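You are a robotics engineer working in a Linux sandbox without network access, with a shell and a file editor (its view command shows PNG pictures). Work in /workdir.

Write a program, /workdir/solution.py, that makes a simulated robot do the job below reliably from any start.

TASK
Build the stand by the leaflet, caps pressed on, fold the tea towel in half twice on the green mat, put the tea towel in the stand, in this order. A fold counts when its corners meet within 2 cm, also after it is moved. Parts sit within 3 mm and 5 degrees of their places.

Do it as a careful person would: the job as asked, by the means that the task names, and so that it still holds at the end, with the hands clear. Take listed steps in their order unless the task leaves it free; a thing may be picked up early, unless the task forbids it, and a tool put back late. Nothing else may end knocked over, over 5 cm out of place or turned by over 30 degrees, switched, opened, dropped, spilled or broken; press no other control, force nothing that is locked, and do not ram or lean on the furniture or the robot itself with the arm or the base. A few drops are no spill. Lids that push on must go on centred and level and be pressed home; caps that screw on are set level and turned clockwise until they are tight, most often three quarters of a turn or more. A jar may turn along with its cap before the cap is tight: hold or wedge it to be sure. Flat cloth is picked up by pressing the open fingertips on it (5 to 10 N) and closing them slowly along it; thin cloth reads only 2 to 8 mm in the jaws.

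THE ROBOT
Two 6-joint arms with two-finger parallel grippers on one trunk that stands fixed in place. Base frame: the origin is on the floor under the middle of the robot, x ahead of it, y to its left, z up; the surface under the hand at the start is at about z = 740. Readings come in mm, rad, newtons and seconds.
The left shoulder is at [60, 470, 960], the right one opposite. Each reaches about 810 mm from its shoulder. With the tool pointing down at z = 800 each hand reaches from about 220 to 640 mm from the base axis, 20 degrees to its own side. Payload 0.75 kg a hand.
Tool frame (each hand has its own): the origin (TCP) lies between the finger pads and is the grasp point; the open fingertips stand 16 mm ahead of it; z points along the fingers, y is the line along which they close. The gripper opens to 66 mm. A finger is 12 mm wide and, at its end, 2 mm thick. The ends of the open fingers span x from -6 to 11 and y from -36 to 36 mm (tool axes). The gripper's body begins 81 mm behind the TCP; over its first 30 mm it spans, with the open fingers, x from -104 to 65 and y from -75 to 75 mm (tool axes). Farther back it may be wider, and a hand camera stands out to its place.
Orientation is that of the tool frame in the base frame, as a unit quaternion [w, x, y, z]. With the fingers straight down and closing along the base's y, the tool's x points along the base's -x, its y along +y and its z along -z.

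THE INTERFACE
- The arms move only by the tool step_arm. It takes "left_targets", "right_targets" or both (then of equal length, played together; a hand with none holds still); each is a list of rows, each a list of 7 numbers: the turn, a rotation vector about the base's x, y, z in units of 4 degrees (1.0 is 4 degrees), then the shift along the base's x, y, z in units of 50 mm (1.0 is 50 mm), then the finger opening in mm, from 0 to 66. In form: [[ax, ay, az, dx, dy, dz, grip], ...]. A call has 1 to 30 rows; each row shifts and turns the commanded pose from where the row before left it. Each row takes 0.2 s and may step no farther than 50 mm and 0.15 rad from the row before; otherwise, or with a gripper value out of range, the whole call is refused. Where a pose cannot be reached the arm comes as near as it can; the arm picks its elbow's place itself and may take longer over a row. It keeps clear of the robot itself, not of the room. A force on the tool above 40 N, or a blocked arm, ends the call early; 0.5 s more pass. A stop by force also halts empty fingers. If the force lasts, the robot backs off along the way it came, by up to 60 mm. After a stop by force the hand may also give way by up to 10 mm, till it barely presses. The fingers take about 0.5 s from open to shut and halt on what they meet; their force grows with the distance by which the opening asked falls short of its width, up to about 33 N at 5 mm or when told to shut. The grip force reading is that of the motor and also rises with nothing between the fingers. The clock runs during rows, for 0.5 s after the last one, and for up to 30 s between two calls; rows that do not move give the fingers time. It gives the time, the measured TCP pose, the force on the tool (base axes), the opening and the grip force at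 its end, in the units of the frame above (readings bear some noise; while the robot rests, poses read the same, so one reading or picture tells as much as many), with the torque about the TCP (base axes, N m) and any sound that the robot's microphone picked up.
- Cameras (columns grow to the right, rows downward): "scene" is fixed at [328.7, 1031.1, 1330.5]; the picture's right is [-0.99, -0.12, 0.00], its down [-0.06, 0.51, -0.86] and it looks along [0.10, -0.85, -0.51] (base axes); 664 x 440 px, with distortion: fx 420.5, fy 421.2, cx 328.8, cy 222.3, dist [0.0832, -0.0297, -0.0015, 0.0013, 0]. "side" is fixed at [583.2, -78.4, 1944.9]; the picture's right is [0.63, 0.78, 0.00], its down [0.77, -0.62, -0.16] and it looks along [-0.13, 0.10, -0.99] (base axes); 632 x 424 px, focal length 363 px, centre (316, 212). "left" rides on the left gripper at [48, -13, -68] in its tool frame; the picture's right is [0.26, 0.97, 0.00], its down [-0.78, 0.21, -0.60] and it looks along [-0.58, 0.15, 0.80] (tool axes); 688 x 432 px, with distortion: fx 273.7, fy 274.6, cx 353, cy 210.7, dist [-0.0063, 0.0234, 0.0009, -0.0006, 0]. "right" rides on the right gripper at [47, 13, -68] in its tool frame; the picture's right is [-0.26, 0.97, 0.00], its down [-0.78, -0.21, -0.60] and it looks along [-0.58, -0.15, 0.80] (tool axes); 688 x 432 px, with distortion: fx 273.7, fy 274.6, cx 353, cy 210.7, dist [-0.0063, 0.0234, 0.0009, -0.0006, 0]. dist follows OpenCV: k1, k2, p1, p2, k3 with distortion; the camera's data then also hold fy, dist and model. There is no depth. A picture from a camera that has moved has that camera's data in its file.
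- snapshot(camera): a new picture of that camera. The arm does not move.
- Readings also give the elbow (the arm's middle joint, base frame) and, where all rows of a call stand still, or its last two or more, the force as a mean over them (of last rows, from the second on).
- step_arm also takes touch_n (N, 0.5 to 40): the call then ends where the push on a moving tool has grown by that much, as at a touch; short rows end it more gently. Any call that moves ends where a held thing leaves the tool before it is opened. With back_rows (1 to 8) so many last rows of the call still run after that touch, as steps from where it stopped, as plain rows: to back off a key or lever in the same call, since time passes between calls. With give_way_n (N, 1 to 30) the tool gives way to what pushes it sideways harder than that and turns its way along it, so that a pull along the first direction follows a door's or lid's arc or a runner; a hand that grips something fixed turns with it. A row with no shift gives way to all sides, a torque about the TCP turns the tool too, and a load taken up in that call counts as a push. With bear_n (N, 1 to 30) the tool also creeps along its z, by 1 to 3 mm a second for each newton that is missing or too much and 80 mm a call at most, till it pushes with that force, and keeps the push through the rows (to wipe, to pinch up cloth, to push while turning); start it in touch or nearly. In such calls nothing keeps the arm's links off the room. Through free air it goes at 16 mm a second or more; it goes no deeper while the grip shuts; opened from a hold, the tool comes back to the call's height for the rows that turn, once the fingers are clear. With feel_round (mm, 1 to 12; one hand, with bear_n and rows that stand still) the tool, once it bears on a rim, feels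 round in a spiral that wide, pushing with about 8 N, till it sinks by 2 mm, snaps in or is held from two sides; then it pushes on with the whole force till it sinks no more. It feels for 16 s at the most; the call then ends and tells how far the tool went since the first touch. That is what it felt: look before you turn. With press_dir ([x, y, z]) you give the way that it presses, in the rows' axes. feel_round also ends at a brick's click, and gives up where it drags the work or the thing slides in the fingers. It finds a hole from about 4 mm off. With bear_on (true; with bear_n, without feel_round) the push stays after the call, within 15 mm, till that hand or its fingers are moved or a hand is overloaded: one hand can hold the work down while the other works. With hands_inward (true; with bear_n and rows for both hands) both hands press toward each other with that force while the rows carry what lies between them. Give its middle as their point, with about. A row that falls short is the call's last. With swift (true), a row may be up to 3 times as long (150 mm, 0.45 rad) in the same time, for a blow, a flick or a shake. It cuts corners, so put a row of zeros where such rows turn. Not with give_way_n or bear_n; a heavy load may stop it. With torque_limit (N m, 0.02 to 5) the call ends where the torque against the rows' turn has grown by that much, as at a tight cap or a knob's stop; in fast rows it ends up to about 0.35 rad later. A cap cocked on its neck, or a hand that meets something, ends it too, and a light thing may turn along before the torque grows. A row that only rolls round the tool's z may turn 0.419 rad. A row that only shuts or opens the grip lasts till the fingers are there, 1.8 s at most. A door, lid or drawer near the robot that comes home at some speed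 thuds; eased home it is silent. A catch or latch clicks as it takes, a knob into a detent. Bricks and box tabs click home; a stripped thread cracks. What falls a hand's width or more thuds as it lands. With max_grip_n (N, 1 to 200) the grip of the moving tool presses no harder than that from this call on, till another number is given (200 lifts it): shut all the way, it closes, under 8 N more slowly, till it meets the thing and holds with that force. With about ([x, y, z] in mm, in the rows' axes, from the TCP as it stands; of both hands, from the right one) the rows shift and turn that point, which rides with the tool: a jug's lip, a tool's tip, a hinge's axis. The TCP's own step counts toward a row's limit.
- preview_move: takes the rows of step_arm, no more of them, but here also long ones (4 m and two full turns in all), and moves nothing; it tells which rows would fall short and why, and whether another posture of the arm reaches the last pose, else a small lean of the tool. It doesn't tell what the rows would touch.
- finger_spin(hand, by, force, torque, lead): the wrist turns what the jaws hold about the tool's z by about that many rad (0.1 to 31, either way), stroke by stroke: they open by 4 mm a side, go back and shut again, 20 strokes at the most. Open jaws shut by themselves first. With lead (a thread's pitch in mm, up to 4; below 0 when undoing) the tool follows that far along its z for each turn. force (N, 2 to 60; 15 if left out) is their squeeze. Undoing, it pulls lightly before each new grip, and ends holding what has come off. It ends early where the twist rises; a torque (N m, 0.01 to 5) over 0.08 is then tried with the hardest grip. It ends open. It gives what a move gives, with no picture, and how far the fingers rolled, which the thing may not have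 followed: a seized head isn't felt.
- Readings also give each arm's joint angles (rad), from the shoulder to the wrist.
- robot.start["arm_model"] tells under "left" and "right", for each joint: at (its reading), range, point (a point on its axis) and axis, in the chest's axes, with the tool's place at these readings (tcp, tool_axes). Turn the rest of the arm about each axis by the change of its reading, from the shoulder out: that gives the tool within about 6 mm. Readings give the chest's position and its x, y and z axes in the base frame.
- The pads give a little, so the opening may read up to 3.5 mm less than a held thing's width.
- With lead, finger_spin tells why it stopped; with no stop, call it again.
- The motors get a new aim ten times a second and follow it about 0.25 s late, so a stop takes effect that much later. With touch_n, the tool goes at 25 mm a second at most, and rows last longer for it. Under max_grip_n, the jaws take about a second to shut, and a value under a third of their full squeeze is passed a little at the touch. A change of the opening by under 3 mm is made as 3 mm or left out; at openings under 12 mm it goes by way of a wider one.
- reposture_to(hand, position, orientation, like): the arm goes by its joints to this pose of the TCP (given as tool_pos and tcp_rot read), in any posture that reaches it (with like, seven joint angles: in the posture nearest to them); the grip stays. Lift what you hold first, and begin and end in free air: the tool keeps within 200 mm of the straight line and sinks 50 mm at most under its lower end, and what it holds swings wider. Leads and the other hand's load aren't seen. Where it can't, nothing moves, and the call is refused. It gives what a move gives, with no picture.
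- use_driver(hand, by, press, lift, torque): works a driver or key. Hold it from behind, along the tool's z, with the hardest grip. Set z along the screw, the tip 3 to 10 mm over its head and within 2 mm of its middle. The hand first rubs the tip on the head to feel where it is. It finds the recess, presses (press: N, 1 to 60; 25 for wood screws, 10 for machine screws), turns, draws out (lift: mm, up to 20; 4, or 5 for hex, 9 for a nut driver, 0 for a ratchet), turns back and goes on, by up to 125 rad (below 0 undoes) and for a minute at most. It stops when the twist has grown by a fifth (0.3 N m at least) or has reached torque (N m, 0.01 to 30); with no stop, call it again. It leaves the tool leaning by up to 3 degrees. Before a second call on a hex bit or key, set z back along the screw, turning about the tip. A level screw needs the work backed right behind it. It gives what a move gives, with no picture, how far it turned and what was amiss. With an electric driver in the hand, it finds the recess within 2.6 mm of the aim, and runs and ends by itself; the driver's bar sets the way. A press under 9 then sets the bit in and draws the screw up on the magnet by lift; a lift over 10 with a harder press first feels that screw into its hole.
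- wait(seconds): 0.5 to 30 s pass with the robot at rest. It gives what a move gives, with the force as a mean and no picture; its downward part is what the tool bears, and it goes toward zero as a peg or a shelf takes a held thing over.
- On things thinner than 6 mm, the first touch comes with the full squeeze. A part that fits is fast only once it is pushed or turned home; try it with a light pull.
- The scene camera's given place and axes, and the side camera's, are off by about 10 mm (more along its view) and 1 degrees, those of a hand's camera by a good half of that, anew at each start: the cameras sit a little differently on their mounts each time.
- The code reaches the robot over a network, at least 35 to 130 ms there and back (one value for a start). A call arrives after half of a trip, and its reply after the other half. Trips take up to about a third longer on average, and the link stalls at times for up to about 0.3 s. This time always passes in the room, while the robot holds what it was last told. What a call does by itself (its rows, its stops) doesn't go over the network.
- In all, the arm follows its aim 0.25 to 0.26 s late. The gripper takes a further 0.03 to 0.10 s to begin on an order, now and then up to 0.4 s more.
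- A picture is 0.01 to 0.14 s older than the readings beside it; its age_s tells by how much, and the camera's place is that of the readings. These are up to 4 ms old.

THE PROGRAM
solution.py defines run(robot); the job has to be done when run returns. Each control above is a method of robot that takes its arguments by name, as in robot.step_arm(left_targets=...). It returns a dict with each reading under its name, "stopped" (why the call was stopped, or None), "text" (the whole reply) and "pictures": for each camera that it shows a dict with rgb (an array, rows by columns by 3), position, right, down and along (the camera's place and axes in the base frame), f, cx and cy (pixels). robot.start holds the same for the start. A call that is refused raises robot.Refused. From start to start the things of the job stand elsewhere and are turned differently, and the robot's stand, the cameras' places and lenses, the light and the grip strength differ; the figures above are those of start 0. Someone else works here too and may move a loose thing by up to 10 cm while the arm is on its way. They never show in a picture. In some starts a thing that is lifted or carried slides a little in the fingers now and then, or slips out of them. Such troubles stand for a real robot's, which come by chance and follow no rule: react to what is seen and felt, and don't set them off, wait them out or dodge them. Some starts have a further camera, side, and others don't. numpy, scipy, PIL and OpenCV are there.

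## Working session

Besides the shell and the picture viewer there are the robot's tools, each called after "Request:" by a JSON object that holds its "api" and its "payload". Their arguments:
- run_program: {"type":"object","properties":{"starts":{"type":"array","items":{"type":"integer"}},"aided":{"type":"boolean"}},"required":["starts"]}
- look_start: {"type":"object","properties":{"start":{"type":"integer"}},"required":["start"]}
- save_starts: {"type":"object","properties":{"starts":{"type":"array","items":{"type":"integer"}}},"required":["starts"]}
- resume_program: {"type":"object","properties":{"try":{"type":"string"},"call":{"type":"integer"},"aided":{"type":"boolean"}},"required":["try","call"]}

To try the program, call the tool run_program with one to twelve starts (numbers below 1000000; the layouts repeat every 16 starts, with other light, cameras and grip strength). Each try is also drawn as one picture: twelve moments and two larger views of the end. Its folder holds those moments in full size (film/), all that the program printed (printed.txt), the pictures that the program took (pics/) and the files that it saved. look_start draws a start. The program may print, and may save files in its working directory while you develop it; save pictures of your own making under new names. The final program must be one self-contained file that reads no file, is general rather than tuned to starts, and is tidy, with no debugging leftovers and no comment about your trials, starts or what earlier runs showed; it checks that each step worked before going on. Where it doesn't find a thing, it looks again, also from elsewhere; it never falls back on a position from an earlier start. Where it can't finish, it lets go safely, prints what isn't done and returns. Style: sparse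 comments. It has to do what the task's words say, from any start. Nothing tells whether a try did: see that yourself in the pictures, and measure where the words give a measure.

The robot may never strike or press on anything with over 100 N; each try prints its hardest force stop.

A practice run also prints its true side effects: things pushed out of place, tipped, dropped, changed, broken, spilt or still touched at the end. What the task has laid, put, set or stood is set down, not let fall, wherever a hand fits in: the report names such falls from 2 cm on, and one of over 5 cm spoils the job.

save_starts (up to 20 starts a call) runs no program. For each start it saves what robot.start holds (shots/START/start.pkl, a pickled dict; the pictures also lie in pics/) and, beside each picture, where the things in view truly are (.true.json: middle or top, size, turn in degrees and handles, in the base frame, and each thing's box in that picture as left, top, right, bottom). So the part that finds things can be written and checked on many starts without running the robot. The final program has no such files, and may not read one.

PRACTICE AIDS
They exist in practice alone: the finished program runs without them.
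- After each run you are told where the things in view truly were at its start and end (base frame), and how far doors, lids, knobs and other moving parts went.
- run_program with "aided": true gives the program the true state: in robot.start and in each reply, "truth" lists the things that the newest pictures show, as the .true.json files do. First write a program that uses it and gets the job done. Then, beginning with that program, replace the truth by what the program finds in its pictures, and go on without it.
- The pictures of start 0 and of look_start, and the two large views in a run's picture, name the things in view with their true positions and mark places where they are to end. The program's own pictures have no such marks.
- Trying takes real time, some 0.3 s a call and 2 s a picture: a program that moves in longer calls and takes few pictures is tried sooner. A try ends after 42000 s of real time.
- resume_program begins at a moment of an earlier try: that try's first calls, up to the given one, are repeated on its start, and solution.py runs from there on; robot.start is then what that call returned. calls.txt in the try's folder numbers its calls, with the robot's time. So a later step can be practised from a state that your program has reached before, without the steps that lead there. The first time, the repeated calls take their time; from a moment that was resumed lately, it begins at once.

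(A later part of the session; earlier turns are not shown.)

```bash
cd /workdir && grep -n "CLOTH *=\|TRAY *=\|^BASE\|TOWEL *=\|^MAT" src/*.py; python3 -c "
import json,glob
for f in sorted(glob.glob('shots/2/**/*.true.json',recursive=True)):
    d=json.load(open(f))
    d=d if isinstance(d,list) else d.get('things',d)
    for t in d:
        if any(k in t['name'] for k in ('mat','towel','tray')): print(f[-22:],{k:v for k,v in t.items() if k not in ('box',)})
" | head -8; cat runs/084_start2/log.txt | grep -v "shot\|settle" | cut -c1-220
```

```text
src/c_shot.py:127:CLOTH = TABLE + 1.0
src/e_find.py:6:BASE, TRAY = TABLE + 12.0, TABLE + 9.0
src/e_find.py:9:MAT, TOWEL, STRIP, FOLDED = np.array([[170.0, 240.0], [140.0, 200.0], [70.0, 200.0], [70.0, 100.0]])
ics/000_left.true.json {'name': 'tea towel', 'centre': [490.0, -91.0, 741.0], 'corners': [[287.0, 60.0, 741.0], [418.0, -320.0, 741.0], [683.0, -240.0, 745.0], [553.0, 140.0, 741.0]], 'top_z': 745.0, 'own_corners': [[287.0, 60.0, 741.0], [418.0, -320.0, 741.0], [683.0, -240.0, 745.0], [553.0, 140.0, 741.0]], 'lies_open': 1.0}
ics/000_left.true.json {'name': 'green mat', 'top': [485.0, -70.0, 740.0], 'size': [480.0, 340.0], 'yaw': -90.0}
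cs/000_right.true.json {'name': 'tea towel', 'centre': [490.0, -91.0, 741.0], 'corners': [[287.0, 60.0, 741.0], [418.0, -320.0, 741.0], [683.0, -240.0, 745.0], [553.0, 140.0, 741.0]], 'top_z': 745.0, 'own_corners': [[287.0, 60.0, 741.0], [418.0, -320.0, 741.0], [683.0, -240.0, 745.0], [553.0, 140.0, 741.0]], 'lies_open': 1.0}
cs/000_right.true.json {'name': 'green mat', 'top': [485.0, -70.0, 740.0], 'size': [480.0, 340.0], 'yaw': -90.0}
cs/000_scene.true.json {'name': 'tea towel', 'centre': [490.0, -91.0, 741.0], 'corners': [[287.0, 60.0, 741.0], [418.0, -320.0, 741.0], [683.0, -240.0, 745.0], [553.0, 140.0, 741.0]], 'top_z': 745.0, 'own_corners': [[287.0, 60.0, 741.0], [418.0, -320.0, 741.0], [683.0, -240.0, 745.0], [553.0, 140.0, 741.0]], 'lies_open': 1.0}
cs/000_scene.true.json {'name': 'green mat', 'top': [485.0, -70.0, 740.0], 'size': [480.0, 340.0], 'yaw': -90.0}
ics/000_side.true.json {'name': 'tea towel', 'centre': [490.0, -91.0, 741.0], 'corners': [[287.0, 60.0, 741.0], [418.0, -320.0, 741.0], [683.0, -240.0, 745.0], [553.0, 140.0, 741.0]], 'top_z': 745.0, 'own_corners': [[287.0, 60.0, 741.0], [418.0, -320.0, 741.0], [683.0, -240.0, 745.0], [553.0, 140.0, 741.0]], 'lies_open': 1.0}
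ics/000_side.true.json {'name': 'green mat', 'top': [485.0, -70.0, 740.0], 'size': [480.0, 340.0], 'yaw': -90.0}
cal left [-2.43  0.38 -0.57  5.27 -1.7   2.28 -3.91 -5.23 -0.5   0.05  0.28  0.12 -0.01 -0.    0.07  0.1 ]
cal right [-2.34 -0.5   0.32  4.78  1.52  0.55 -0.12  4.9   4.55 -0.1  -0.35 -0.03 -0.   -0.02 -0.19 -0.13]
cal pairs 3495 misfit 0.28 [520 500 542 484 541 474   0 506 216 527 446   0 160 503 499 124 487 461]
TOWEL [489. -93. 741.] 16.0 0.77 home [442. -57. 741.]
PEEK 61 towel [[287,60,741],[418,-320,741],[683,-240,745],[553,140,741]] gaps [266,80,0] [265,80,4]
   slide [-5.18 -4.48  0.74] [ 3.57 -7.9   0.59] 293.56
TOWEL [441. -63. 741.] 4.0 0.82 home [442. -57. 741.]
PEEK 85 towel [[281,125,741],[324,-269,741],[591,-242,741],[556,145,741]] gaps [275,20,0] [267,27,0]
CORNER left [559.58 143.5  741.  ] 10.0 0.92
PINCH left 30.0 2.6 [-5.2  7.1  9.8] [7.88 5.68 7.99]
CORNER right [ 588.13 -252.02  741.  ] -2.0 0.86
PINCH right 2.5 2.9 [-5.6 -7.4  9.1] [ 8.6  -9.62  7.79]
span 299.15 2.6 2.9
PEEK 112 hang [[520,157,780],[527,-241,759],[578,-218,999],[571,98,989]] gaps [51,-59,209] [51,23,240]
PEEK 117 edge [[466,151,741],[469,-248,741],[437,-211,782],[432,109,771]] gaps [-34,-42,30] [-32,37,41]
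FAR edge [ 471.77  150.35  470.78 -251.85] [0.93 0.91] lower [ 5.77 -0.65  1.78 -3.85] top [ 39.77  41.35  33.78 -40.85]
PEEK 121 edge [[468,153,741],[469,-246,741],[468,-205,763],[465,115,755]] gaps [-3,-38,14] [-1,41,22]
FAR edge [ 473.    152.86  470.31 -250.22] [0.93 0.92] lower [ 5.   -0.14  1.31 -4.22] top [  8.    37.86   2.31 -45.22]
released [471.66 -48.68] -0.38 [ -3.48 -14.23   5.2 ] [-2.06 13.94  4.79]
PEEK 126 laid1 [[473,157,741],[468,-244,741],[473,-244,742],[475,151,742]] gaps [2,-6,1] [5,0,1]
CHECKPOINT fold1 130 t 211.3
   slide [-5.41 -7.77  4.67] [ -2.16 -14.13   1.21] 292.18
PEEK 138 turned [[664,69,741],[392,-216,741],[400,-217,742],[660,62,743]] gaps [-4,-7,2] [8,-1,1]
END right [ 393.93 -222.97  741.  ] [ 286.42 -136.97  741.  ] 137.68 -128.66 0.78
PEEK 141 end [[664,69,741],[392,-216,741],[400,-217,742],[660,62,743]] gaps [-4,-7,2] [8,-1,1]
   on end [0.11 1.01 1.44 0.26] [ 0.47 -0.27  0.59  0.32]
SCOOP [10.1  -7.6  -6.9  21.1  -3.71 -1.21  2.53] [ 2.9   1.4  -7.   11.5  -3.3  -4.02  2.01]
PEEK 151 scooped [[656,67,741],[418,-176,741],[420,-178,744],[651,59,743]] gaps [-5,-8,2] [2,-2,3]
   lifted 6.9 2.7
PEEK 154 lifted [[528,-72,741],[384,-220,972],[386,-221,991],[523,-81,743]] gaps [-5,-9,2] [2,-1,19]
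GRIP [[  1.41 -10.8   -7.77]
 [  1.88 -12.99  11.23]]
PEEK 159 far [[528,-73,741],[410,-185,855],[411,-186,874],[523,-81,743]] gaps [-5,-8,2] [1,-1,19]
FAR [534.25 -76.57 741.  ] 1.5 0.77 [201.98 -86.95   0.  ]
PEEK 163 far [[528,-72,741],[468,-141,782],[470,-142,801],[523,-81,743]] gaps [-5,-9,2] [2,-1,19]
FAR [529.02 -74.31 741.  ] 0.0 0.9 [200.48 -81.45   0.  ]
   pinned [-54.84  58.56  21.3    0.1 ] [-57.08 -47.45  19.96  -3.49]
PEEK 165 laid [[529,-68,741],[483,-109,754],[484,-110,771],[523,-76,742]] gaps [-6,-8,1] [1,-1,17] second [46,41,-13] [39,34,-29] worst 68
PEEK 170 half [[526,-65,741],[468,-120,765],[454,-102,780],[520,-72,743]] gaps [-6,-7,2] [-14,18,15] second [58,55,-24] [66,30,-37] worst 90
PEEK 174 opened [[531,-63,741],[505,-78,749],[514,-67,757],[526,-70,744]] gaps [-5,-7,3] [9,11,8] second [26,15,-8] [12,-3,-13] worst 31
PEEK 180 fold2 [[531,-63,741],[500,-84,759],[514,-68,756],[526,-70,743]] gaps [-5,-7,2] [14,16,-3] second [31,21,-18] [12,-2,-13] worst 42
FOLD2 [[10.0, 6.0, 0.0], [-26.0, 17.0, 18.0], [-4.0, 16.0, 15.0], [1.0, 5.0, 2.0]]
CHECKPOINT fold2 180 t 293.5
```

```bash
cd /workdir/dev && python3 t41.py 084_start2 130 200 && cat lib.py | head -60
```

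```text
[('end', 140), ('far', 157), ('far', 158), ('far', 161), ('far', 162), ('open', 168), ('open', 169), ('open', 172), ('open', 173), ('folded', 182)]
import sys,glob,types,pickle,numpy as np,cv2
sol=types.ModuleType('sol'); sys.modules['sol']=sol
exec(compile(''.join(open(f).read() for f in sorted(glob.glob('/workdir/src/*.py'))),'/workdir/dev/_all.py','exec'),sol.__dict__)
open('/workdir/dev/_all.py','w').write(''.join(open(f).read() for f in sorted(glob.glob('/workdir/src/*.py'))))
from sol import *
np.set_printoptions(precision=2,suppress=True,linewidth=200)
def start(s): return pickle.load(open(f'/workdir/shots/{s%16}/start.pkl','rb'))
def rundir(r): return glob.glob(f'/workdir/runs/{r}')[0] if '/' not in r else r
def records(r,kind=None):
    out=[]
    with open(rundir(r)+'/log.pkl','rb') as f:
        while True:
            try: e=pickle.load(f)
            except Exception: break
            if kind is None or e[0]==kind:
                un=lambda x: x if x.ndim==3 else cv2.imdecode(x,1)[...,::-1].copy()
                if e[0]=='shot': e[4]['rgb']=un(e[4]['rgb'])
                if e[0]=='peek': e=e[:3]+(un(e[3]),)
                out.append(e)
    return out
_S0=None
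_T={}
def tints(r):
    if r not in _T:
        S=shots(r,'cal',False); _T[r]={}
        for h in ('left','right'):
            Q=[s for s in S if s.arm.name==h]
            if Q:
                for s in Q: s.arm=Q[0].arm
                balance(Q[0].arm,Q,np.array([430,0,741.])); _T[r][h]=Q[0].arm.tint
    return _T[r]
PAL=np.array([[0,0,0],[70,70,70],[255,0,0],[0,200,220],[0,130,0],[220,160,60],[255,255,255]],np.uint8)
def shots(r,tag=None,tint=True):
    global _S0
    _S0=_S0 or start(0); out=[]
    E=records(r,'shot'); last={e[3]:e[5] for e in E}
    for _,n,t,h,pic,err,mount,op,truth in E:
        if not err.any(): err=last[h]
        if tag is not None and not t.startswith(tag): continue
        a=Arm(h,_S0); a.errors=err; a.mount=mount; a.opening=op
        a.tint=[e for e in E if e[3]==h][-1][4]['tint'] if 'tint' in pic else tints(r).get(h,a.tint) if tint else a.tint
        s=Shot(pic,a); s.tag=t; s.n=n; s.truth=truth; out.append(s)
    return out
def grid(ims,fn='/workdir/view/a.png',cols=2,scale=1,labels=None):
    ims=[np.ascontiguousarray(i if i.ndim==3 else np.dstack([i]*3)) for i in ims]
    if scale!=1: ims=[cv2.resize(i,None,fx=scale,fy=scale,interpolation=cv2.INTER_AREA if scale<1 else cv2.INTER_CUBIC) for i in ims]
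    H=max(i.shape[0] for i in ims);W=max(i.shape[1] for i in ims)
    out=np.zeros((H*((len(ims)+cols-1)//cols),W*min(cols,len(ims)),3),np.uint8)
    for k,i in enumerate(ims):
        y,x=k//cols*H,k%cols*W; out[y:y+i.shape[0],x:x+i.shape[1]]=i
        if labels: cv2.putText(out,str(labels[k]),(x+3,y+14),0,0.5,(255,255,0),1)
    cv2.imwrite(fn,out[:,:,::-1])
def dots(im,uv,c=(0,255,0),r=1):
    for u in np.reshape(uv,(-1,2)):
        if np.abs(u).max()<3000: cv2.circle(im,(int(round(u[0]*16)),int(round(u[1]*16))),int(r*16),c,-1,cv2.LINE_AA,4)
def truth_things(s):
    import json
    seen={}
    for f in glob.glob(f'/workdir/shots/{s%16}/pics/*.true.json'):
        for t in json.load(open(f))['things']: seen[(t['name'],tuple(t.get('centre',t.get('top'))))]=t
```

View /workdir/view/a.png

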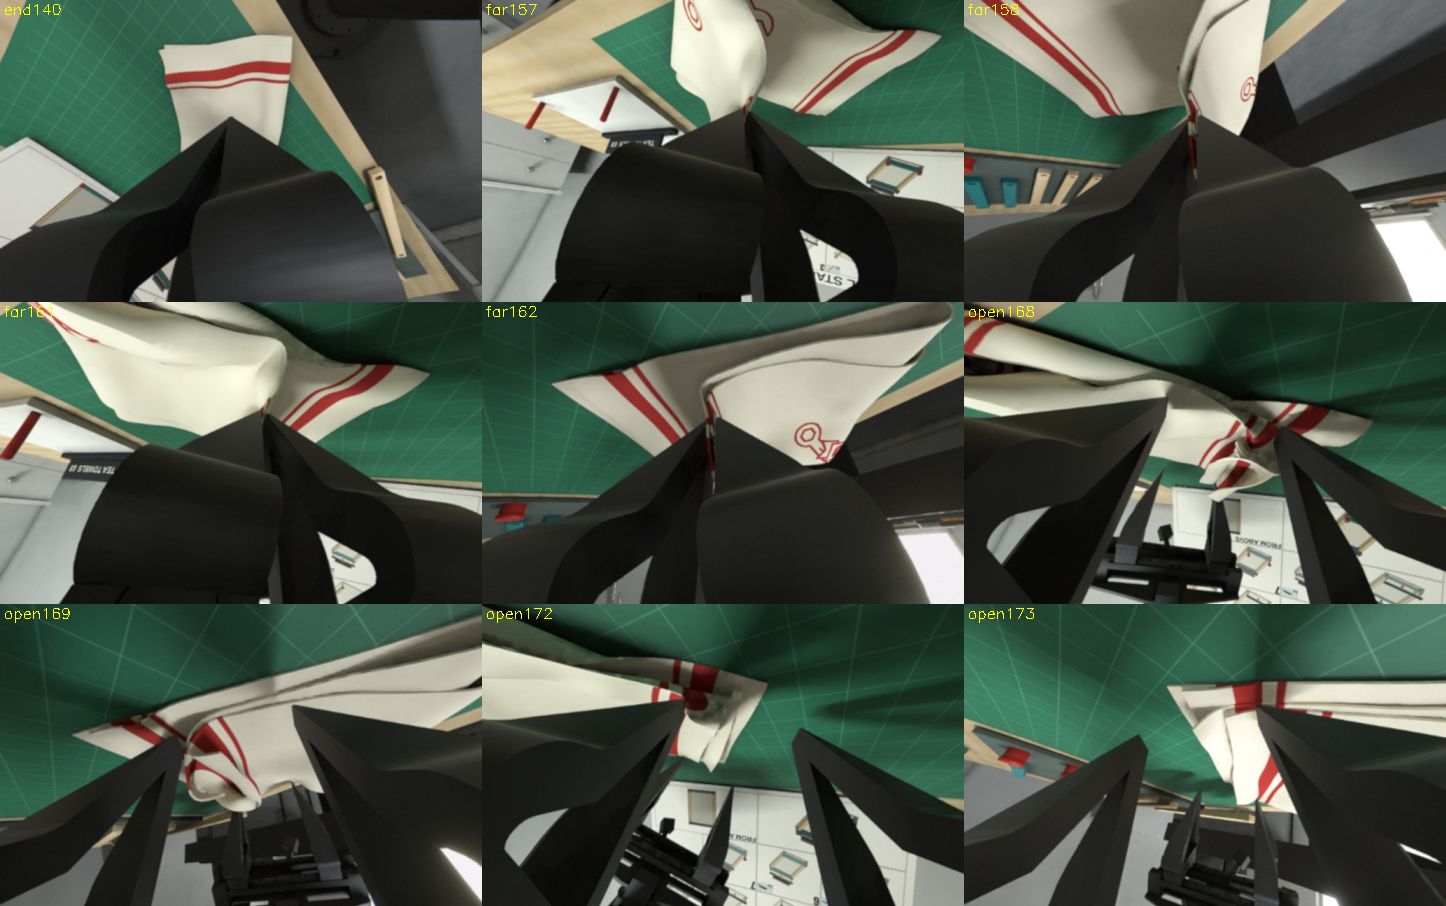

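```bash
cd /workdir/dev && ./lg.sh "PEEK|PINCH|SCOOP" 083 | tail -16; ./lg.sh "PEEK|SCOOP|lifted" 057 065 066 070| cut -c1-190; cat e30.py
```

```text
PINCH right 0.0 2.1 [-7.2 -6.   8.2] [ 5.2  -8.92  4.95]
PEEK 733 hang [[503,170,781],[526,-229,772],[573,-208,1008],[563,119,994]] gaps [60,-51,213] [47,21,236]
PEEK 738 edge [[447,169,748],[460,-229,741],[436,-197,786],[423,128,777]] gaps [-24,-41,29] [-24,32,45]
PEEK 742 edge [[452,172,747],[459,-226,741],[465,-188,766],[453,137,760]] gaps [1,-35,13] [6,38,25]
PEEK 747 laid1 [[454,174,742],[459,-227,741],[470,-225,741],[466,167,741]] gaps [12,-7,-1] [11,2,0]
PEEK 754 end [[454,174,742],[459,-227,741],[470,-225,741],[466,167,741]] gaps [12,-7,-1] [11,2,0]
PEEK 758 end [[454,174,742],[459,-227,741],[470,-225,741],[466,167,741]] gaps [12,-7,-1] [11,2,0]
PEEK 766 pressed [[454,174,742],[458,-227,741],[469,-225,741],[466,167,741]] gaps [12,-7,-1] [11,2,0]
   STOP stopped in row 4 (left hand): the held thing left the tool; the commanded pose is now the measured one []
PEEK 771 half [[462,160,742],[457,-217,741],[472,-214,741],[473,154,741]] gaps [11,-6,-1] [15,3,0]
PEEK 774 shut [[456,151,742],[454,-207,741],[475,-199,741],[468,140,741]] gaps [12,-11,-1] [21,8,0]
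PEEK 776 up60 [[450,137,741],[452,-185,741],[479,-169,741],[462,126,741]] gaps [12,-11,0] [27,16,0]
PEEK 778 up140 [[425,61,741],[432,-97,741],[467,-81,741],[435,48,741]] gaps [10,-13,0] [35,16,0]
   STOP out of reach ['left hand out of reach, approached as far as the arm can: row 4 (row 4: the arm would meet the other arm; short by 6.0 mm and 0.0 rad)']
    raise Trouble(f'a move was stopped: {stopped}')
<run_path>.Trouble: a move was stopped: out of reach
== 057_start9
PEEK 4 start [[483,217,741],[465,-183,741],[467,-184,743],[479,209,743]] gaps [-4,-8,2] [2,-1,2]
PEEK 13 turned [[408,207,741],[651,-71,741],[658,-66,742],[403,198,743]] gaps [-5,-9,2] [7,5,1]
PEEK 16 end [[408,207,741],[651,-71,741],[658,-66,742],[403,198,743]] gaps [-5,-9,2] [7,5,1]
PEEK 23 onend [[410,207,741],[651,-71,741],[657,-65,742],[405,199,745]] gaps [-5,-8,4] [6,6,1]
SCOOP [ 2.4  -4.8   5.4  16.2   1.94  1.02  0.91] [ 3.3   0.6   7.1   5.7  -7.34 11.02  3.01]
PEEK 26 scooped [[424,187,757],[643,-71,741],[648,-66,742],[418,181,757]] gaps [-6,-6,0] [5,5,1]
PEEK 29 lifted [[402,214,1017],[529,57,741],[535,62,742],[396,208,1017]] gaps [-6,-6,0] [6,5,1]
PEEK 34 far [[427,179,903],[529,57,741],[535,63,742],[421,174,902]] gaps [-6,-5,-1] [6,6,1]
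PEEK 38 far [[499,110,801],[529,57,741],[535,63,742],[494,104,801]] gaps [-5,-6,0] [6,6,1] second [-30,53,60] [-41,41,59] worst 85
PEEK 41 laid [[517,80,758],[527,59,741],[533,61,742],[511,75,762]] gaps [-6,-5,4] [6,2,1] second [-10,21,17] [-22,14,20] worst 33
PEEK 44 opened [[529,68,756],[531,52,741],[537,53,742],[529,52,746]] gaps [0,-16,-10] [6,1,1] second [-2,16,15] [-8,-1,4] worst 22
PEEK 48 fold2 [[533,58,747],[531,53,741],[537,55,743],[529,52,745]] gaps [-4,-6,-2] [6,2,2] second [2,5,6] [-8,-3,2] worst 9
== 065_start12
PEEK 4 start [[446,184,743],[456,-215,741],[460,-214,742],[451,179,743]] gaps [5,-5,0] [4,1,1]
PEEK 12 turned [[660,71,743],[394,-214,741],[396,-216,743],[659,62,743]] gaps [-1,-9,0] [2,-2,2]
PEEK 15 end [[660,71,743],[394,-214,741],[396,-216,743],[659,62,743]] gaps [-1,-9,0] [2,-2,2]
SCOOP [ 7.   -7.   -6.4  18.7  -3.72 -4.23  0.4 ] [  4.9   -1.5   -7.7   12.4  -11.97  -8.84   1.76]
PEEK 28 scooped [[642,65,743],[418,-175,742],[421,-178,756],[639,55,743]] gaps [-3,-10,0] [3,-3,14]
   lifted 3.2 2.3
PEEK 31 lifted [[555,-36,744],[465,-113,1038],[467,-117,1051],[551,-45,743]] gaps [-4,-9,-1] [2,-4,13]
PEEK 33 hang [[350,-38,742],[346,-57,1104],[346,-61,1117],[346,-74,759]] gaps [-4,-36,17] [0,-4,13]
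PEEK 35 dragged [[339,-43,741],[495,-55,938],[495,-59,951],[354,-72,743]] gaps [15,-29,2] [0,-4,13]
PEEK 39 far [[339,-43,741],[485,-55,869],[485,-59,882],[354,-72,743]] gaps [15,-29,2] [0,-4,13]
PEEK 43 far [[339,-43,741],[413,-61,796],[413,-65,809],[354,-72,743]] gaps [15,-29,2] [0,-4,13] second [-74,18,-55] [-59,-7,-66] worst 103
PEEK 45 laid [[339,-43,741],[377,-74,747],[377,-78,760],[354,-72,743]] gaps [15,-29,2] [0,-4,13] second [-38,31,-6] [-23,6,-17] worst 55
PEEK 50 opened [[319,-41,741],[365,-74,741],[363,-74,742],[355,-71,741]] gaps [36,-30,0] [-2,0,1] second [-46,33,0] [-8,3,-1] worst 57
PEEK 54 fold2 [[319,-41,741],[365,-74,742],[363,-74,742],[355,-71,741]] gaps [36,-30,0] [-2,0,0] second [-46,33,-1] [-8,3,-1] worst 57
== 066_start12
PEEK 8 p0 [[524,-66,743],[486,-111,754],[489,-115,770],[520,-75,743]] gaps [-4,-9,0] [3,-4,16] second [38,45,-11] [31,40,-27] worst 66
PEEK 13 p1 [[512,-57,743],[471,-123,752],[469,-131,753],[506,-66,743]] gaps [-6,-9,0] [-2,-8,1] second [41,66,-9] [37,65,-10] worst 86
PEEK 18 p2 [[511,-57,743],[485,-100,763],[486,-88,775],[505,-65,743]] gaps [-6,-8,0] [1,12,12] second [26,43,-20] [19,23,-32] worst 54
PEEK 23 p3 [[511,-56,743],[496,-84,744],[509,-65,746],[505,-64,744]] gaps [-6,-8,1] [13,19,2] second [15,28,-1] [-4,1,-2] worst 32
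PEEK 27 fold2 [[511,-56,743],[495,-89,756],[508,-67,752],[506,-64,743]] gaps [-5,-8,0] [13,22,-4] second [16,33,-13] [-2,3,-9] worst 39
== 070_start12
PEEK 4 start [[446,184,743],[456,-215,741],[460,-214,742],[451,179,743]] gaps [5,-5,0] [4,1,1]
PEEK 12 turned [[660,70,743],[393,-213,741],[396,-216,743],[660,61,743]] gaps [0,-9,0] [3,-3,2]
PEEK 15 end [[660,70,743],[393,-213,741],[396,-216,743],[660,61,743]] gaps [0,-9,0] [3,-3,2]
   STOP stopped in row 12 (left hand): the held thing left the tool; the commanded pose is now the measured one []
PEEK 27 stage [[654,68,743],[403,-196,741],[406,-199,741],[652,58,743]] gaps [-2,-10,0] [3,-3,0]
PEEK 31 stage [[652,67,743],[423,-169,742],[424,-172,754],[650,58,743]] gaps [-2,-9,0] [1,-3,12]
SCOOP [ 3.   -6.2  -4.9  10.    0.28 -1.57  0.78] [ 7.   -0.6  -6.5   6.3  -5.83 -6.68  6.59]
PEEK 35 scooped [[652,67,743],[423,-169,742],[424,-172,754],[650,58,743]] gaps [-2,-9,0] [1,-3,12]
   lifted 3.0 4.6
PEEK 38 lifted [[523,-72,743],[391,-213,983],[393,-215,995],[521,-82,743]] gaps [-2,-10,0] [2,-2,12]
PEEK 43 far [[522,-73,743],[417,-179,868],[419,-181,880],[520,-83,743]] gaps [-2,-10,0] [2,-2,12]
PEEK 47 far [[522,-73,743],[473,-141,795],[475,-143,807],[520,-83,743]] gaps [-2,-10,0] [2,-2,12] second [49,68,-52] [45,60,-64] worst 106
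PEEK 49 laid [[522,-73,743],[488,-112,764],[490,-114,776],[520,-83,743]] gaps [-2,-10,0] [2,-2,12] second [34,39,-21] [30,31,-33] worst 62
PEEK 54 half [[522,-73,743],[491,-115,756],[491,-122,750],[520,-82,743]] gaps [-2,-9,0] [0,-7,-6] second [31,42,-13] [29,40,-7] worst 58
PEEK 58 opened [[522,-73,743],[511,-92,756],[527,-66,758],[520,-82,743]] gaps [-2,-9,0] [16,26,2] second [11,19,-13] [-7,-16,-15] worst 31
PEEK 62 fold2 [[522,-73,743],[508,-95,760],[527,-66,759],[520,-82,743]] gaps [-2,-9,0] [19,29,-1] second [14,22,-17] [-7,-16,-16] worst 35
SOURCES = {12: '044_start12', 5: '044_start5', 9: '045_start9', 2: '045_start2', 7: '045_start7'}
def source():
    import os
    return SOURCES[int(os.path.basename(os.getcwd()).split('start')[1].split('_')[0])]
SETS = [(36, 1.0, 3.2, 7), (36, 0.5, 2, 10), (30, 1.0, 4, 10), (42, 1.2, 5, 10), (48, 1.2, 5, 10), (48, 1.45, 13, 10), (56, 1.2, 5, 10), (36, 1.2, 5, 14)]
def run(robot):
    try:
        job = resumed_cloth(Folder, robot, source())
        edge = [e for e in log_of(source()) if e[0] == 'edge'][-1][1]
        side = 1 if job.mat[1, 3] > -45 else -1
        lead, rear = job.arms[::side]
        turned = frame([job.mat[0, 3] - 6, 8 if side > 0 else -20, CLOTH], rz(side * rad(46)))
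        job.slide(edge @ frame([-HALF_WIDTH, 0, 0]), turned, {arm: np.array([0, arm.side * 140, 0]) for arm in job.arms})
        peek(job, 'turned')
        out, half = job.measure_end(lead, turned @ frame([0, side * TOWEL[1], 0], rz(side * np.pi / 2)))
        near = out @ HALF_TURN
        job.rest(lead)
        k = [0, 3] if side > 0 else [1, 2]
        c0 = peek(job, 'ref')[k]
        c0 = apply(inverse(near), c0); ref = np.array([c0[:, 0].min(), side * (side * c0[:, 1]).max(), 0])
        watch(job, rear, apply(near, [15, side * half, 8]), bearing(near[:, 0]) + side * np.pi / 2, 215, 52)
        for n, (w, layer, tilt, force) in enumerate(SETS):
            P.update(layer=layer, tilt=tilt, force=force)
            c = apply(inverse(near), peek(job, 'before%d' % n)[k]) - ref
            spot = apply(near, [c[:, 0].min(), side * (half - 12) + side * (side * c[:, 1]).min(), 0])
            heading, inward = bearing(near[:, 0]) - side * np.pi / 2, near[:3, 0]
            try:
                job.scoop({lead: (spot, heading, rad(28))}, inward, w, 2)
            except Trouble as t:
                say(t)
            d = apply(inverse(near), peek(job, 'up%d' % n)[k]) - apply(inverse(near), tips(lead))
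            say('TRIAL', n, (w, layer, tilt, force), 'before', c.round().ravel(), 'open', lead.opening, 'from tips', d.round().ravel())
            at = spot + (w - 7) * inward
            job.move(lead, tip_pose(at + 3 * UP, heading, rad(28)), speed=40)
            job.follow({lead: [tip_pose(at - 25 * inward + 3 * UP, heading, rad(28))]}, speed=25, grips={lead: 50})
            job.move(lead, tip_pose(at - 25 * inward + 60 * UP, heading, rad(28)), speed=100)
        peek(job, 'last')
    except Exception:
        say(traceback.format_exc())
```

```bash
cd /workdir/dev
python3 -c "
from lib import *
for s in range(16):
    T=truth_things(s)
    T=T if isinstance(T,list) else list(T.values())
    print(s,[(t['name'][:9],np.round(t.get('centre',t.get('top'))).astype(int).tolist(),t.get('size') if 'leaf' in t['name'] else '',t.get('yaw')) for t in T if any(k in t['name'] for k in ('leaf','mat','base'))])
grid([start(s)['pictures']['scene']['rgb'] for s in (0,1)])
"
```

```text
0 [('green mat', [485, 30, 740], '', -90.0)]
1 [('green mat', [435, -70, 740], '', -90.0)]
2 [('green mat', [485, -70, 740], '', -90.0)]
3 [('green mat', [435, 30, 740], '', -90.0)]
4 [('green mat', [435, 30, 740], '', -90.0)]
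5 [('green mat', [485, -120, 740], '', -90.0)]
6 [('green mat', [435, 30, 740], '', -90.0)]
7 [('green mat', [435, -120, 740], '', -90.0)]
8 [('green mat', [435, -20, 740], '', -90.0)]
9 [('green mat', [485, -20, 740], '', -90.0)]
10 [('green mat', [435, -20, 740], '', -90.0)]
11 [('green mat', [435, 30, 740], '', -90.0)]
12 [('green mat', [485, -70, 740], '', -90.0)]
13 [('green mat', [435, 30, 740], '', -90.0)]
14 [('green mat', [435, -20, 740], '', -90.0)]
15 [('green mat', [485, 30, 740], '', -90.0)]
```

View /workdir/view/a.png

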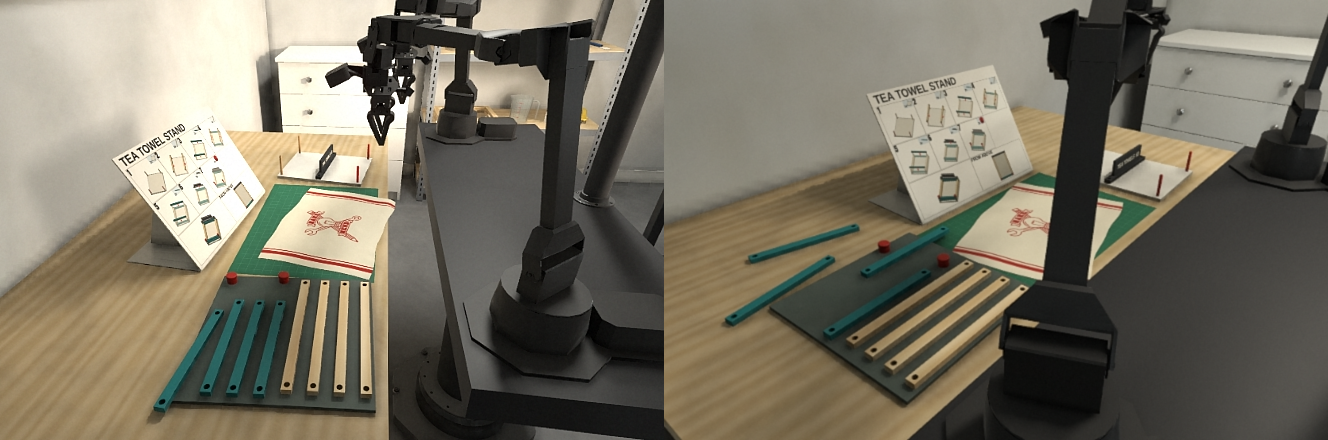

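```bash
cd /workdir && cp src/h_towel.py dev/h_towel_084.py && cat > dev/e42.py <<'E'
def gather(self, hands, inward, opening, margin, share, force, back=False):
    def poses(widths, height=0.0):
        return {arm: [tip_pose(spot + (margin + (1 - share) * (opening - width) + width / 2) * inward + height * UP, heading, pitch) for width in widths]
                for arm, (spot, heading, pitch) in hands.items()}
    widths = np.linspace(opening, 0, int(opening / P['rate']) + 1)
    if back:
        self.move_together(poses([0], 1), speed=50)
        self.move_together(poses(widths[-2::-2]), speed=0, grips=dict.fromkeys(hands, opening), push=dict.fromkeys(hands, -4 * UP))
        self.move_together(poses([opening], 25), speed=60)
        return
    if not getattr(self, 'there', False):
        for arm in hands:
            self.travel(arm, leaned(arm, *poses([opening], 50)[arm], margin=0), *poses([opening], 25)[arm], opening=opening)
    self.there = True
    self.move_together(poses([opening], 25), speed=60, grips=dict.fromkeys(hands, opening))
    self.move_together(poses([opening], 10), speed=60)
    self.settle(*hands, within=2)
    self.move_together(poses([opening]), speed=30)
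    self.move_together(poses([opening] * 3), speed=0, push=dict.fromkeys(hands, -force * UP))
    say('   on end', *[np.r_[tips(arm) - apply(arm.goal, TIP * UP), deg(turn_of(arm.pose @ inverse(arm.goal)) @ np.cross(inward, UP))] for arm in hands])
    self.move_together(poses(widths[1:]), speed=0, grips=dict.fromkeys(hands, 0), push=dict.fromkeys(hands, -force * UP))
    self.send({arm: [arm.aim] * 2 for arm in hands})
    say('GATHER', *[np.r_[arm.opening, arm.force, tips(arm) - apply(arm.goal, TIP * UP)] for arm in hands])
    self.move_together(poses([0], 45), speed=60)

SETS = [(48, 10, 1, 8, 30), (60, 10, 1, 8, 30), (48, 8, 0.5, 8, 30), (42, 8, 1, 8, 14), (66, 22, 1, 8, 30)]
def run(robot):
    try:
        job = restored(Job, robot, 84, 130)
        for arm in job.arms: job.aim_at(arm, arm.aim)
        side = -1
        lead, rear = job.arms[::side]
        turned = frame([job.mat[0, 3] - 6, -20, CLOTH], rz(side * rad(40)))
        job.slide(job.strip, turned, {arm: np.array([0, arm.side * 145, 0]) for arm in job.arms})
        near, half = job.measure_end(lead, turned @ frame([0, side * TOWEL[1], 0], rz(side * np.pi / 2)))
        near = near @ HALF_TURN
        job.rest(lead)
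        job.near, job.half = near, half
        checkpoint(job, 'turned')
        k = [0, 3] if side > 0 else [1, 2]
        c0 = apply(inverse(near), peek(job, 'ref')[k]); ref = np.array([c0[:, 0].min(), side * (side * c0[:, 1]).max(), 0])
        for n, (w, margin, share, force, aside) in enumerate(SETS):
            C = apply(inverse(near), peek(job, 'before%d' % n)); c = C[k] - ref
            x, y = c[:, 0].max(), side * (side * c[:, 1]).min()
            hands = {arm: (apply(near, [x, arm.side * (half - a) + y, 0]), bearing(near[:, 0]) - arm.side * np.pi / 2, rad(p)) for arm, a, p in ((lead, 12, 8), (rear, aside, 27))}
            gather(job, hands, near[:3, 0], w, margin, share, force)
            D = apply(inverse(near), peek(job, 'up%d' % n))
            for arm in job.arms: job.shoot(arm, 'up')
            say('TRIAL', n, SETS[n], 'before', c.round().ravel(), 'open', lead.opening, rear.opening, 'from tips', (D[k] - apply(inverse(near), tips(lead))).round().ravel(), 'moved', (D - C)[:, 0].round())
            gather(job, hands, near[:3, 0], w, margin, share, force, True)
        peek(job, 'last')
    except Exception:
        say(traceback.format_exc())
E
python3 dev/build.py dev/devtools.py dev/e42.py; ls runs/084_start2/*.pkl; sed -n 128,133p runs/084_start2/calls.txt
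```

```text
runs/084_start2/log.pkl
runs/084_start2/state_130.pkl
runs/084_start2/state_180.pkl
128 207.7 s step_arm
129 208.5 s reposture_to
130 211.3 s step_arm
131 215.4 s step_arm
132 219.0 s step_arm
133 220.0 s step_arm
```

Request:
{"api": "resume_program", "payload": {"try": "084_start2", "call": 130, "aided": true}}

```text
start 2: the program ran to its end; ended at 256 s after 21 calls; force stops 0; side effects: none; picture: runs/085_start2/film.png
truly, at the start (base frame, mm): stand middle [503.0, -452.0, 779.0], turned -92.0 degrees; long slat middle [317.0, 219.0, 754.0], turned 80.0 degrees; long slat middle [376.0, 346.0, 754.0], turned -91.0 degrees; long slat middle [419.0, 346.0, 754.0], turned -91.0 degrees; long slat middle [462.0, 345.0, 754.0], turned -91.0 degrees; short slat middle [505.0, 384.0, 754.0], turned -91.0 degrees; short slat middle [548.0, 384.0, 754.0], turned -91.0 degrees; short slat middle [628.0, 419.0, 754.0], turned -96.0 degrees; short slat middle [716.0, 313.0, 745.0], turned 92.0 degrees; price board middle [503.0, -452.0, 778.0], turned -92.0 degrees; dowel cap middle [547.0, 194.0, 758.0], turned 164.0 degrees; dowel cap middle [609.0, 207.0, 758.0], turned 115.0 degrees; tea towel middle [490.0, -91.0, 741.0], its own corners [[287.0, 60.0, 741.0], [418.0, -320.0, 741.0], [683.0, -240.0, 745.0], [553.0, 140.0, 741.0]], 100% lying open; green mat top [485.0, -70.0, 740.0], turned -90.0 degrees; stand top [503.0, -452.0, 752.0], turned -92.0 degrees; slat board middle [483.0, 345.0, 744.0], turned -91.0 degrees
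truly, at the end (base frame, mm): stand middle [503.0, -452.0, 779.0], turned -92.0 degrees; long slat middle [317.0, 219.0, 754.0], turned 80.0 degrees; long slat middle [376.0, 346.0, 754.0], turned -91.0 degrees; long slat middle [419.0, 346.0, 754.0], turned -91.0 degrees; long slat middle [462.0, 345.0, 754.0], turned -91.0 degrees; short slat middle [505.0, 384.0, 754.0], turned -91.0 degrees; short slat middle [548.0, 384.0, 754.0], turned -91.0 degrees; short slat middle [628.0, 419.0, 754.0], turned -96.0 degrees; short slat middle [716.0, 313.0, 745.0], turned 92.0 degrees; price board middle [503.0, -452.0, 778.0], turned -92.0 degrees; dowel cap middle [547.0, 194.0, 758.0], turned 164.0 degrees; dowel cap middle [609.0, 207.0, 758.0], turned 115.0 degrees; tea towel middle [476.0, -38.0, 743.0], its own corners [[652.0, 86.0, 741.0], [409.0, -225.0, 741.0], [416.0, -225.0, 742.0], [649.0, 79.0, 742.0]], 51% lying open; green mat top [485.0, -70.0, 740.0], turned -90.0 degrees; stand leaflet middle [743.0, -75.0, 873.0], turned -100.0 degrees
```

```bash
cd /workdir/dev && ./lg.sh "TRIAL|GATHER|PEEK.*(before|last)|CHECK" 085; python3 t41.py 085_start2 0 999 up
```

```text
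== 085_start2
CHECKPOINT turned 143 t 242.6
PEEK 145 before0 [[652,86,741],[409,-225,741],[416,-225,742],[649,79,742]] gaps [-3,-7,1] [7,0,1]
   STOP stopped in row 2 (left hand): the arm was blocked (hand on the other arm); the commanded pose is now the measured one []
[]Traceback (most recent call last):
  File "/workdir/dev/t41.py", line 5, in <module>
    grid([s.rgb for s in Q[:9]],labels=[s.tag+str(s.n) for s in Q],cols=3 if len(Q)>4 else 2,scale=0.7 if len(Q)>4 else 1)
    ~~~~^^^^^^^^^^^^^^^^^^^^^^^^^^^^^^^^^^^^^^^^^^^^^^^^^^^^^^^^^^^^^^^^^^^^^^^^^^^^^^^^^^^^^^^^^^^^^^^^^^^^^^^^^^^^^^^^^^
  File "/workdir/dev/lib.py", line 47, in grid
    H=max(i.shape[0] for i in ims);W=max(i.shape[1] for i in ims)
ValueError: max() iterable argument is empty
```

```bash
cd /workdir && python3 - <<'E'
exec(open('dev/ed.py').read())
sub('dev/e42.py',("self.travel(arm, leaned(arm, *poses([opening], 50)[arm], margin=0), *poses([opening], 25)[arm], opening=opening)",
"self.travel(arm, leaned(arm, shifted(*poses([opening], 50)[arm], -25 * toward(hands[arm][1])), margin=0), opening=opening, height=TABLE + 120)"),
("        for arm in hands:\n            self.travel(arm, leaned(arm, shifted(*poses([opening], 50)[arm], -25 * toward(hands[arm][1])), margin=0), opening=opening, height=TABLE + 120)",
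"        for arm in hands:\n            self.travel(arm, leaned(arm, shifted(*poses([opening], 130)[arm], [0, arm.side * 110, 0]), margin=0), opening=opening)\n        self.move_together({arm: [leaned(arm, shifted(*poses([opening], 70)[arm], -20 * toward(hands[arm][1])), margin=0)] for arm in hands}, speed=120)"),
("(lead, 12, 8), (rear, aside, 27)","(lead, 12, 12), (rear, aside, 28)"))
between('dev/e42.py',"        turned = frame(","        k = [0, 3]","        near, half = job.near, job.half\n")
sub('dev/e42.py',("84, 130","85, 143"))
E
cat dev/ed.py; sed -n '/^def run/,$p' dev/e42.py | head -12; python3 dev/build.py dev/devtools.py dev/e42.py; tail -12 runs/085_start2/calls.txt
```

```text
def sub(fn, *pairs):
    s=open(fn).read()
    for a,b in pairs:
        assert s.count(a)==1, (fn, a, s.count(a))
        s=s.replace(a,b)
    open(fn,'w').write(s)
def between(fn, a, b, new):
    s=open(fn).read(); i=s.index(a); j=len(s) if b is None else s.index(b,i+1)
    open(fn,'w').write(s[:i]+new+s[j:])
def run(robot):
    try:
        job = restored(Job, robot, 85, 143)
        for arm in job.arms: job.aim_at(arm, arm.aim)
        side = -1
        lead, rear = job.arms[::side]
        near, half = job.near, job.half
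        k = [0, 3] if side > 0 else [1, 2]
        c0 = apply(inverse(near), peek(job, 'ref')[k]); ref = np.array([c0[:, 0].min(), side * (side * c0[:, 1]).max(), 0])
        for n, (w, margin, share, force, aside) in enumerate(SETS):
            C = apply(inverse(near), peek(job, 'before%d' % n)); c = C[k] - ref
            x, y = c[:, 0].max(), side * (side * c[:, 1]).min()
139 236.2 s step_arm
140 239.3 s step_arm
141 239.3 s snapshot
142 239.6 s snapshot
143 242.6 s step_arm
144 242.7 s snapshot
145 242.8 s snapshot
146 248.4 s step_arm
147 253.6 s step_arm
148 254.4 s step_arm
149 255.4 s step_arm
150 256.3 s step_arm
```

Request:
{"api": "resume_program", "payload": {"try": "085_start2", "call": 143, "aided": true}}

```text
start 2: the program ran to its end; ended at 265 s after 14 calls; force stops 0; side effects: tea towel is still touched; picture: runs/086_start2/film.png
truly, at the start (base frame, mm): stand middle [503.0, -452.0, 779.0], turned -92.0 degrees; long slat middle [317.0, 219.0, 754.0], turned 80.0 degrees; long slat middle [376.0, 346.0, 754.0], turned -91.0 degrees; long slat middle [419.0, 346.0, 754.0], turned -91.0 degrees; long slat middle [462.0, 345.0, 754.0], turned -91.0 degrees; short slat middle [505.0, 384.0, 754.0], turned -91.0 degrees; short slat middle [548.0, 384.0, 754.0], turned -91.0 degrees; short slat middle [628.0, 419.0, 754.0], turned -96.0 degrees; short slat middle [716.0, 313.0, 745.0], turned 92.0 degrees; price board middle [503.0, -452.0, 778.0], turned -92.0 degrees; dowel cap middle [547.0, 194.0, 758.0], turned 164.0 degrees; dowel cap middle [609.0, 207.0, 758.0], turned 115.0 degrees; tea towel middle [490.0, -91.0, 741.0], its own corners [[287.0, 60.0, 741.0], [418.0, -320.0, 741.0], [683.0, -240.0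, 745.0], [553.0, 140.0, 741.0]], 100% lying open; green mat top [485.0, -70.0, 740.0], turned -90.0 degrees; stand top [503.0, -452.0, 752.0], turned -92.0 degrees; slat board middle [483.0, 345.0, 744.0], turned -91.0 degrees
truly, at the end (base frame, mm): stand middle [503.0, -452.0, 779.0], turned -92.0 degrees; long slat middle [317.0, 219.0, 754.0], turned 80.0 degrees; long slat middle [376.0, 346.0, 754.0], turned -91.0 degrees; long slat middle [419.0, 346.0, 754.0], turned -91.0 degrees; long slat middle [462.0, 345.0, 754.0], turned -91.0 degrees; short slat middle [505.0, 384.0, 754.0], turned -91.0 degrees; short slat middle [548.0, 384.0, 754.0], turned -91.0 degrees; short slat middle [628.0, 419.0, 754.0], turned -96.0 degrees; short slat middle [716.0, 313.0, 745.0], turned 92.0 degrees; price board middle [503.0, -452.0, 778.0], turned -92.0 degrees; dowel cap middle [547.0, 194.0, 758.0], turned 164.0 degrees; dowel cap middle [609.0, 207.0, 758.0], turned 115.0 degrees; tea towel middle [476.0, -38.0, 742.0], its own corners [[652.0, 86.0, 741.0], [408.0, -225.0, 741.0], [413.0, -228.0, 742.0], [648.0, 79.0, 742.0]], 51% lying open; green mat top [485.0, -70.0, 740.0], turned -90.0 degrees; stand leaflet middle [743.0, -75.0, 873.0], turned -100.0 degrees
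```

```bash
cd /workdir/dev && ./lg.sh "TRIAL|GATHER|PEEK.*(before|last)|CHECK" 086; python3 t41.py 086_start2 0 999 up
```

```text
== 086_start2
PEEK 147 before0 [[652,86,741],[409,-225,741],[416,-225,742],[649,79,742]] gaps [-3,-7,1] [7,0,1]
   STOP out of reach ['right hand out of reach, approached as far as the arm can: row 1 (row 1: the arm would meet the other arm; short by 8.0 mm and 0.017 rad)']
    raise Trouble(f'the {arm.name} arm cannot reach {pose[:3, 3].round()}')
<run_path>.Trouble: the left arm cannot reach [ 332. -144.  759.]
[]
Traceback (most recent call last):
  File "/workdir/dev/t41.py", line 5, in <module>
    grid([s.rgb for s in Q[:9]],labels=[s.tag+str(s.n) for s in Q],cols=3 if len(Q)>4 else 2,scale=0.7 if len(Q)>4 else 1)
    ~~~~^^^^^^^^^^^^^^^^^^^^^^^^^^^^^^^^^^^^^^^^^^^^^^^^^^^^^^^^^^^^^^^^^^^^^^^^^^^^^^^^^^^^^^^^^^^^^^^^^^^^^^^^^^^^^^^^^^
  File "/workdir/dev/lib.py", line 47, in grid
    H=max(i.shape[0] for i in ims);W=max(i.shape[1] for i in ims)
ValueError: max() iterable argument is empty
```

```bash
cd /workdir/dev && cat > t51.py <<'E'
from lib import *
S=start(0); L,R=Arm('left',S),Arm('right',S)
for s in range(16):
    T=truth_things(s); T=T if isinstance(T,list) else list(T.values())
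    g=lambda n,k:[t for t in T if t['name']==n and k in t]
    m=g('green mat','top')[0]['top']; st=g('stand','top')[0]; tr=g('slat board','centre')
    def ext(c,size,yaw): return apply(frame(c,rz(rad(yaw))),[[x*size[0]/2,y*size[1]/2,0] for x in(-1,1) for y in (-1,1)])
    e=ext(st['top'],(226,286),st['yaw'])
    print(s,m[:2],'stand',e[np.argsort(-e[:,1])[:2],:2].round().ravel()-np.tile(m[:2],2), 'tray',*[(ext(t['centre'],t['size'],t['yaw'])[:,1].min().round()-m[1],t['size'],t['yaw']) for t in tr[:1]])
def wrist(arm,p): return norm((p[:3,3]-HAND*p[:3,2]-arm.shoulder))
for mx in (435,485):
  for my in (30,-20,-70,-120):
    out=[]
    for side in (1,-1):
      lead,rear=(L,R)[::side]; best=None
      for th in range(10,56,3):
        ex,ey=200*np.sin(rad(th))+70*np.cos(rad(th)),200*np.cos(rad(th))+70*np.sin(rad(th))
        for cx in np.arange(mx-40,mx+179-ex,5):
          for cy in np.arange(my-222+ey,my+236-ey,5):
            F=frame([cx,cy,CLOTH],rz(side*rad(th))); h=side*rad(th)
            pr=lambda y:tip_pose(apply(F,[-40,side*y,0]),h,rad(35)); pl=lambda y:tip_pose(apply(F,[57,side*y,0]),h,rad(-6))
            d=[wrist(rear,pr(190)),wrist(rear,pr(20)),wrist(lead,pl(160)),wrist(lead,pl(60))-35,595+(285-apply(F,[-40,side*190,0])[0])]
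            if best is None or max(d)<best[0]: best=(max(d),side,th,cx-mx,cy-my,np.round(d))
      out.append(best)
    print(mx,my,*[np.round(b[:5]).astype(int).tolist()+[b[5]] for b in out])
for r in (580,590,595,600,603): print(r,L.margin(tip_pose(np.array([60+r,470,741.]),0)))
E
python3 t51.py
```

```text
0 [485.0, 30.0] stand [-112. -242.  171. -282.] tray
1 [435.0, -70.0] stand [ 120. -259. -166. -269.] tray
2 [485.0, -70.0] stand [-121. -264.  165. -274.] tray (np.float64(252.0), [320.0, 330.0, 9.0], -91.0)
3 [435.0, 30.0] stand [-165. -223.  121. -243.] tray (np.float64(255.0), [320.0, 330.0, 9.0], -90.0)
4 [435.0, 30.0] stand [-140. -220.  146. -240.] tray (np.float64(272.0), [320.0, 330.0, 9.0], -87.0)
5 [485.0, -120.0] stand [-113. -238.  171. -273.] tray (np.float64(274.0), [320.0, 330.0, 9.0], -89.0)
6 [435.0, 30.0] stand [ 107. -209. -170. -278.] tray
7 [435.0, -120.0] stand [ 110. -185. -159. -283.] tray (np.float64(267.0), [320.0, 330.0, 9.0], -89.0)
8 [435.0, -20.0] stand [  87. -209. -180. -312.] tray (np.float64(255.0), [320.0, 330.0, 9.0], -90.0)
9 [485.0, -20.0] stand [ 130. -221. -149. -285.] tray (np.float64(239.0), [320.0, 330.0, 9.0], -93.0)
10 [435.0, -20.0] stand [ 147. -274. -139. -279.] tray (np.float64(255.0), [320.0, 330.0, 9.0], -90.0)
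11 [435.0, 30.0] stand [-128. -223.  158. -233.] tray (np.float64(243.0), [320.0, 330.0, 9.0], -80.0)
12 [485.0, -70.0] stand [ 115. -249. -166. -303.] tray (np.float64(252.0), [320.0, 330.0, 9.0], -82.0)
13 [435.0, 30.0] stand [ 116. -258. -170. -263.] tray (np.float64(271.0), [320.0, 330.0, 9.0], -93.0)
14 [435.0, -20.0] stand [ 110. -204. -171. -258.] tray (np.float64(267.0), [320.0, 330.0, 9.0], -90.0)
15 [485.0, 30.0] stand [ -73. -238.  190. -350.] tray
435 30 [579, 1, 34, 5, -17, array([572., 477., 452., 513., 579.])] [560, -1, 28, 10, 2, array([556., 451., 497., 557., 560.])]
435 -20 [560, 1, 28, 10, -13, array([555., 450., 497., 557., 560.])] [569, -1, 31, 10, 25, array([569., 469., 473., 533., 567.])]
435 -70 [564, 1, 25, 0, 24, array([552., 439., 506., 564., 562.])] [591, -1, 37, 0, 25, array([589., 498., 422., 483., 591.])]
435 -120 [585, 1, 34, 0, 28, array([470., 387., 521., 585., 584.])] [612, -1, 40, -10, 36, array([612., 524., 385., 447., 608.])]
485 30 [553, 1, 40, -5, -24, array([551., 486., 475., 539., 553.])] [551, -1, 37, -10, -20, array([547., 473., 487., 550., 551.])]
485 -20 [551, 1, 37, -10, 10, array([547., 473., 487., 550., 551.])] [551, -1, 37, -10, 30, array([547., 473., 487., 550., 551.])]
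485 -70 [562, 1, 40, -10, 36, array([512., 451., 497., 562., 558.])] [564, -1, 43, -10, 37, array([563., 502., 450., 513., 564.])]
485 -120 [579, 1, 46, -20, 42, array([442., 408., 513., 578., 579.])] [585, -1, 49, -20, 37, array([582., 533., 402., 467., 585.])]
580 0.08047046717177686
590 0.017461908023331363
595 -0.021642980470589768
600 -0.07123553778234859
603 -0.11232296658753382
```

```bash
cd /workdir && python3 - <<'E'
exec(open('dev/ed.py').read())
sub('dev/e42.py',("bearing(near[:, 0]) - arm.side * np.pi / 2, rad(p)) for arm, a, p in ((lead, 12, 12), (rear, aside, 28))","bearing(near[:, 0]) + side * np.pi / 2, rad(p)) for arm, a, p in ((lead, 12, -8), (rear, aside, 35))"),
("-20 * toward(hands[arm][1])","-20 * np.sign(hands[arm][2]) * toward(hands[arm][1])"))
E
python3 dev/build.py dev/devtools.py dev/e42.py
```

```text
(no output)
```

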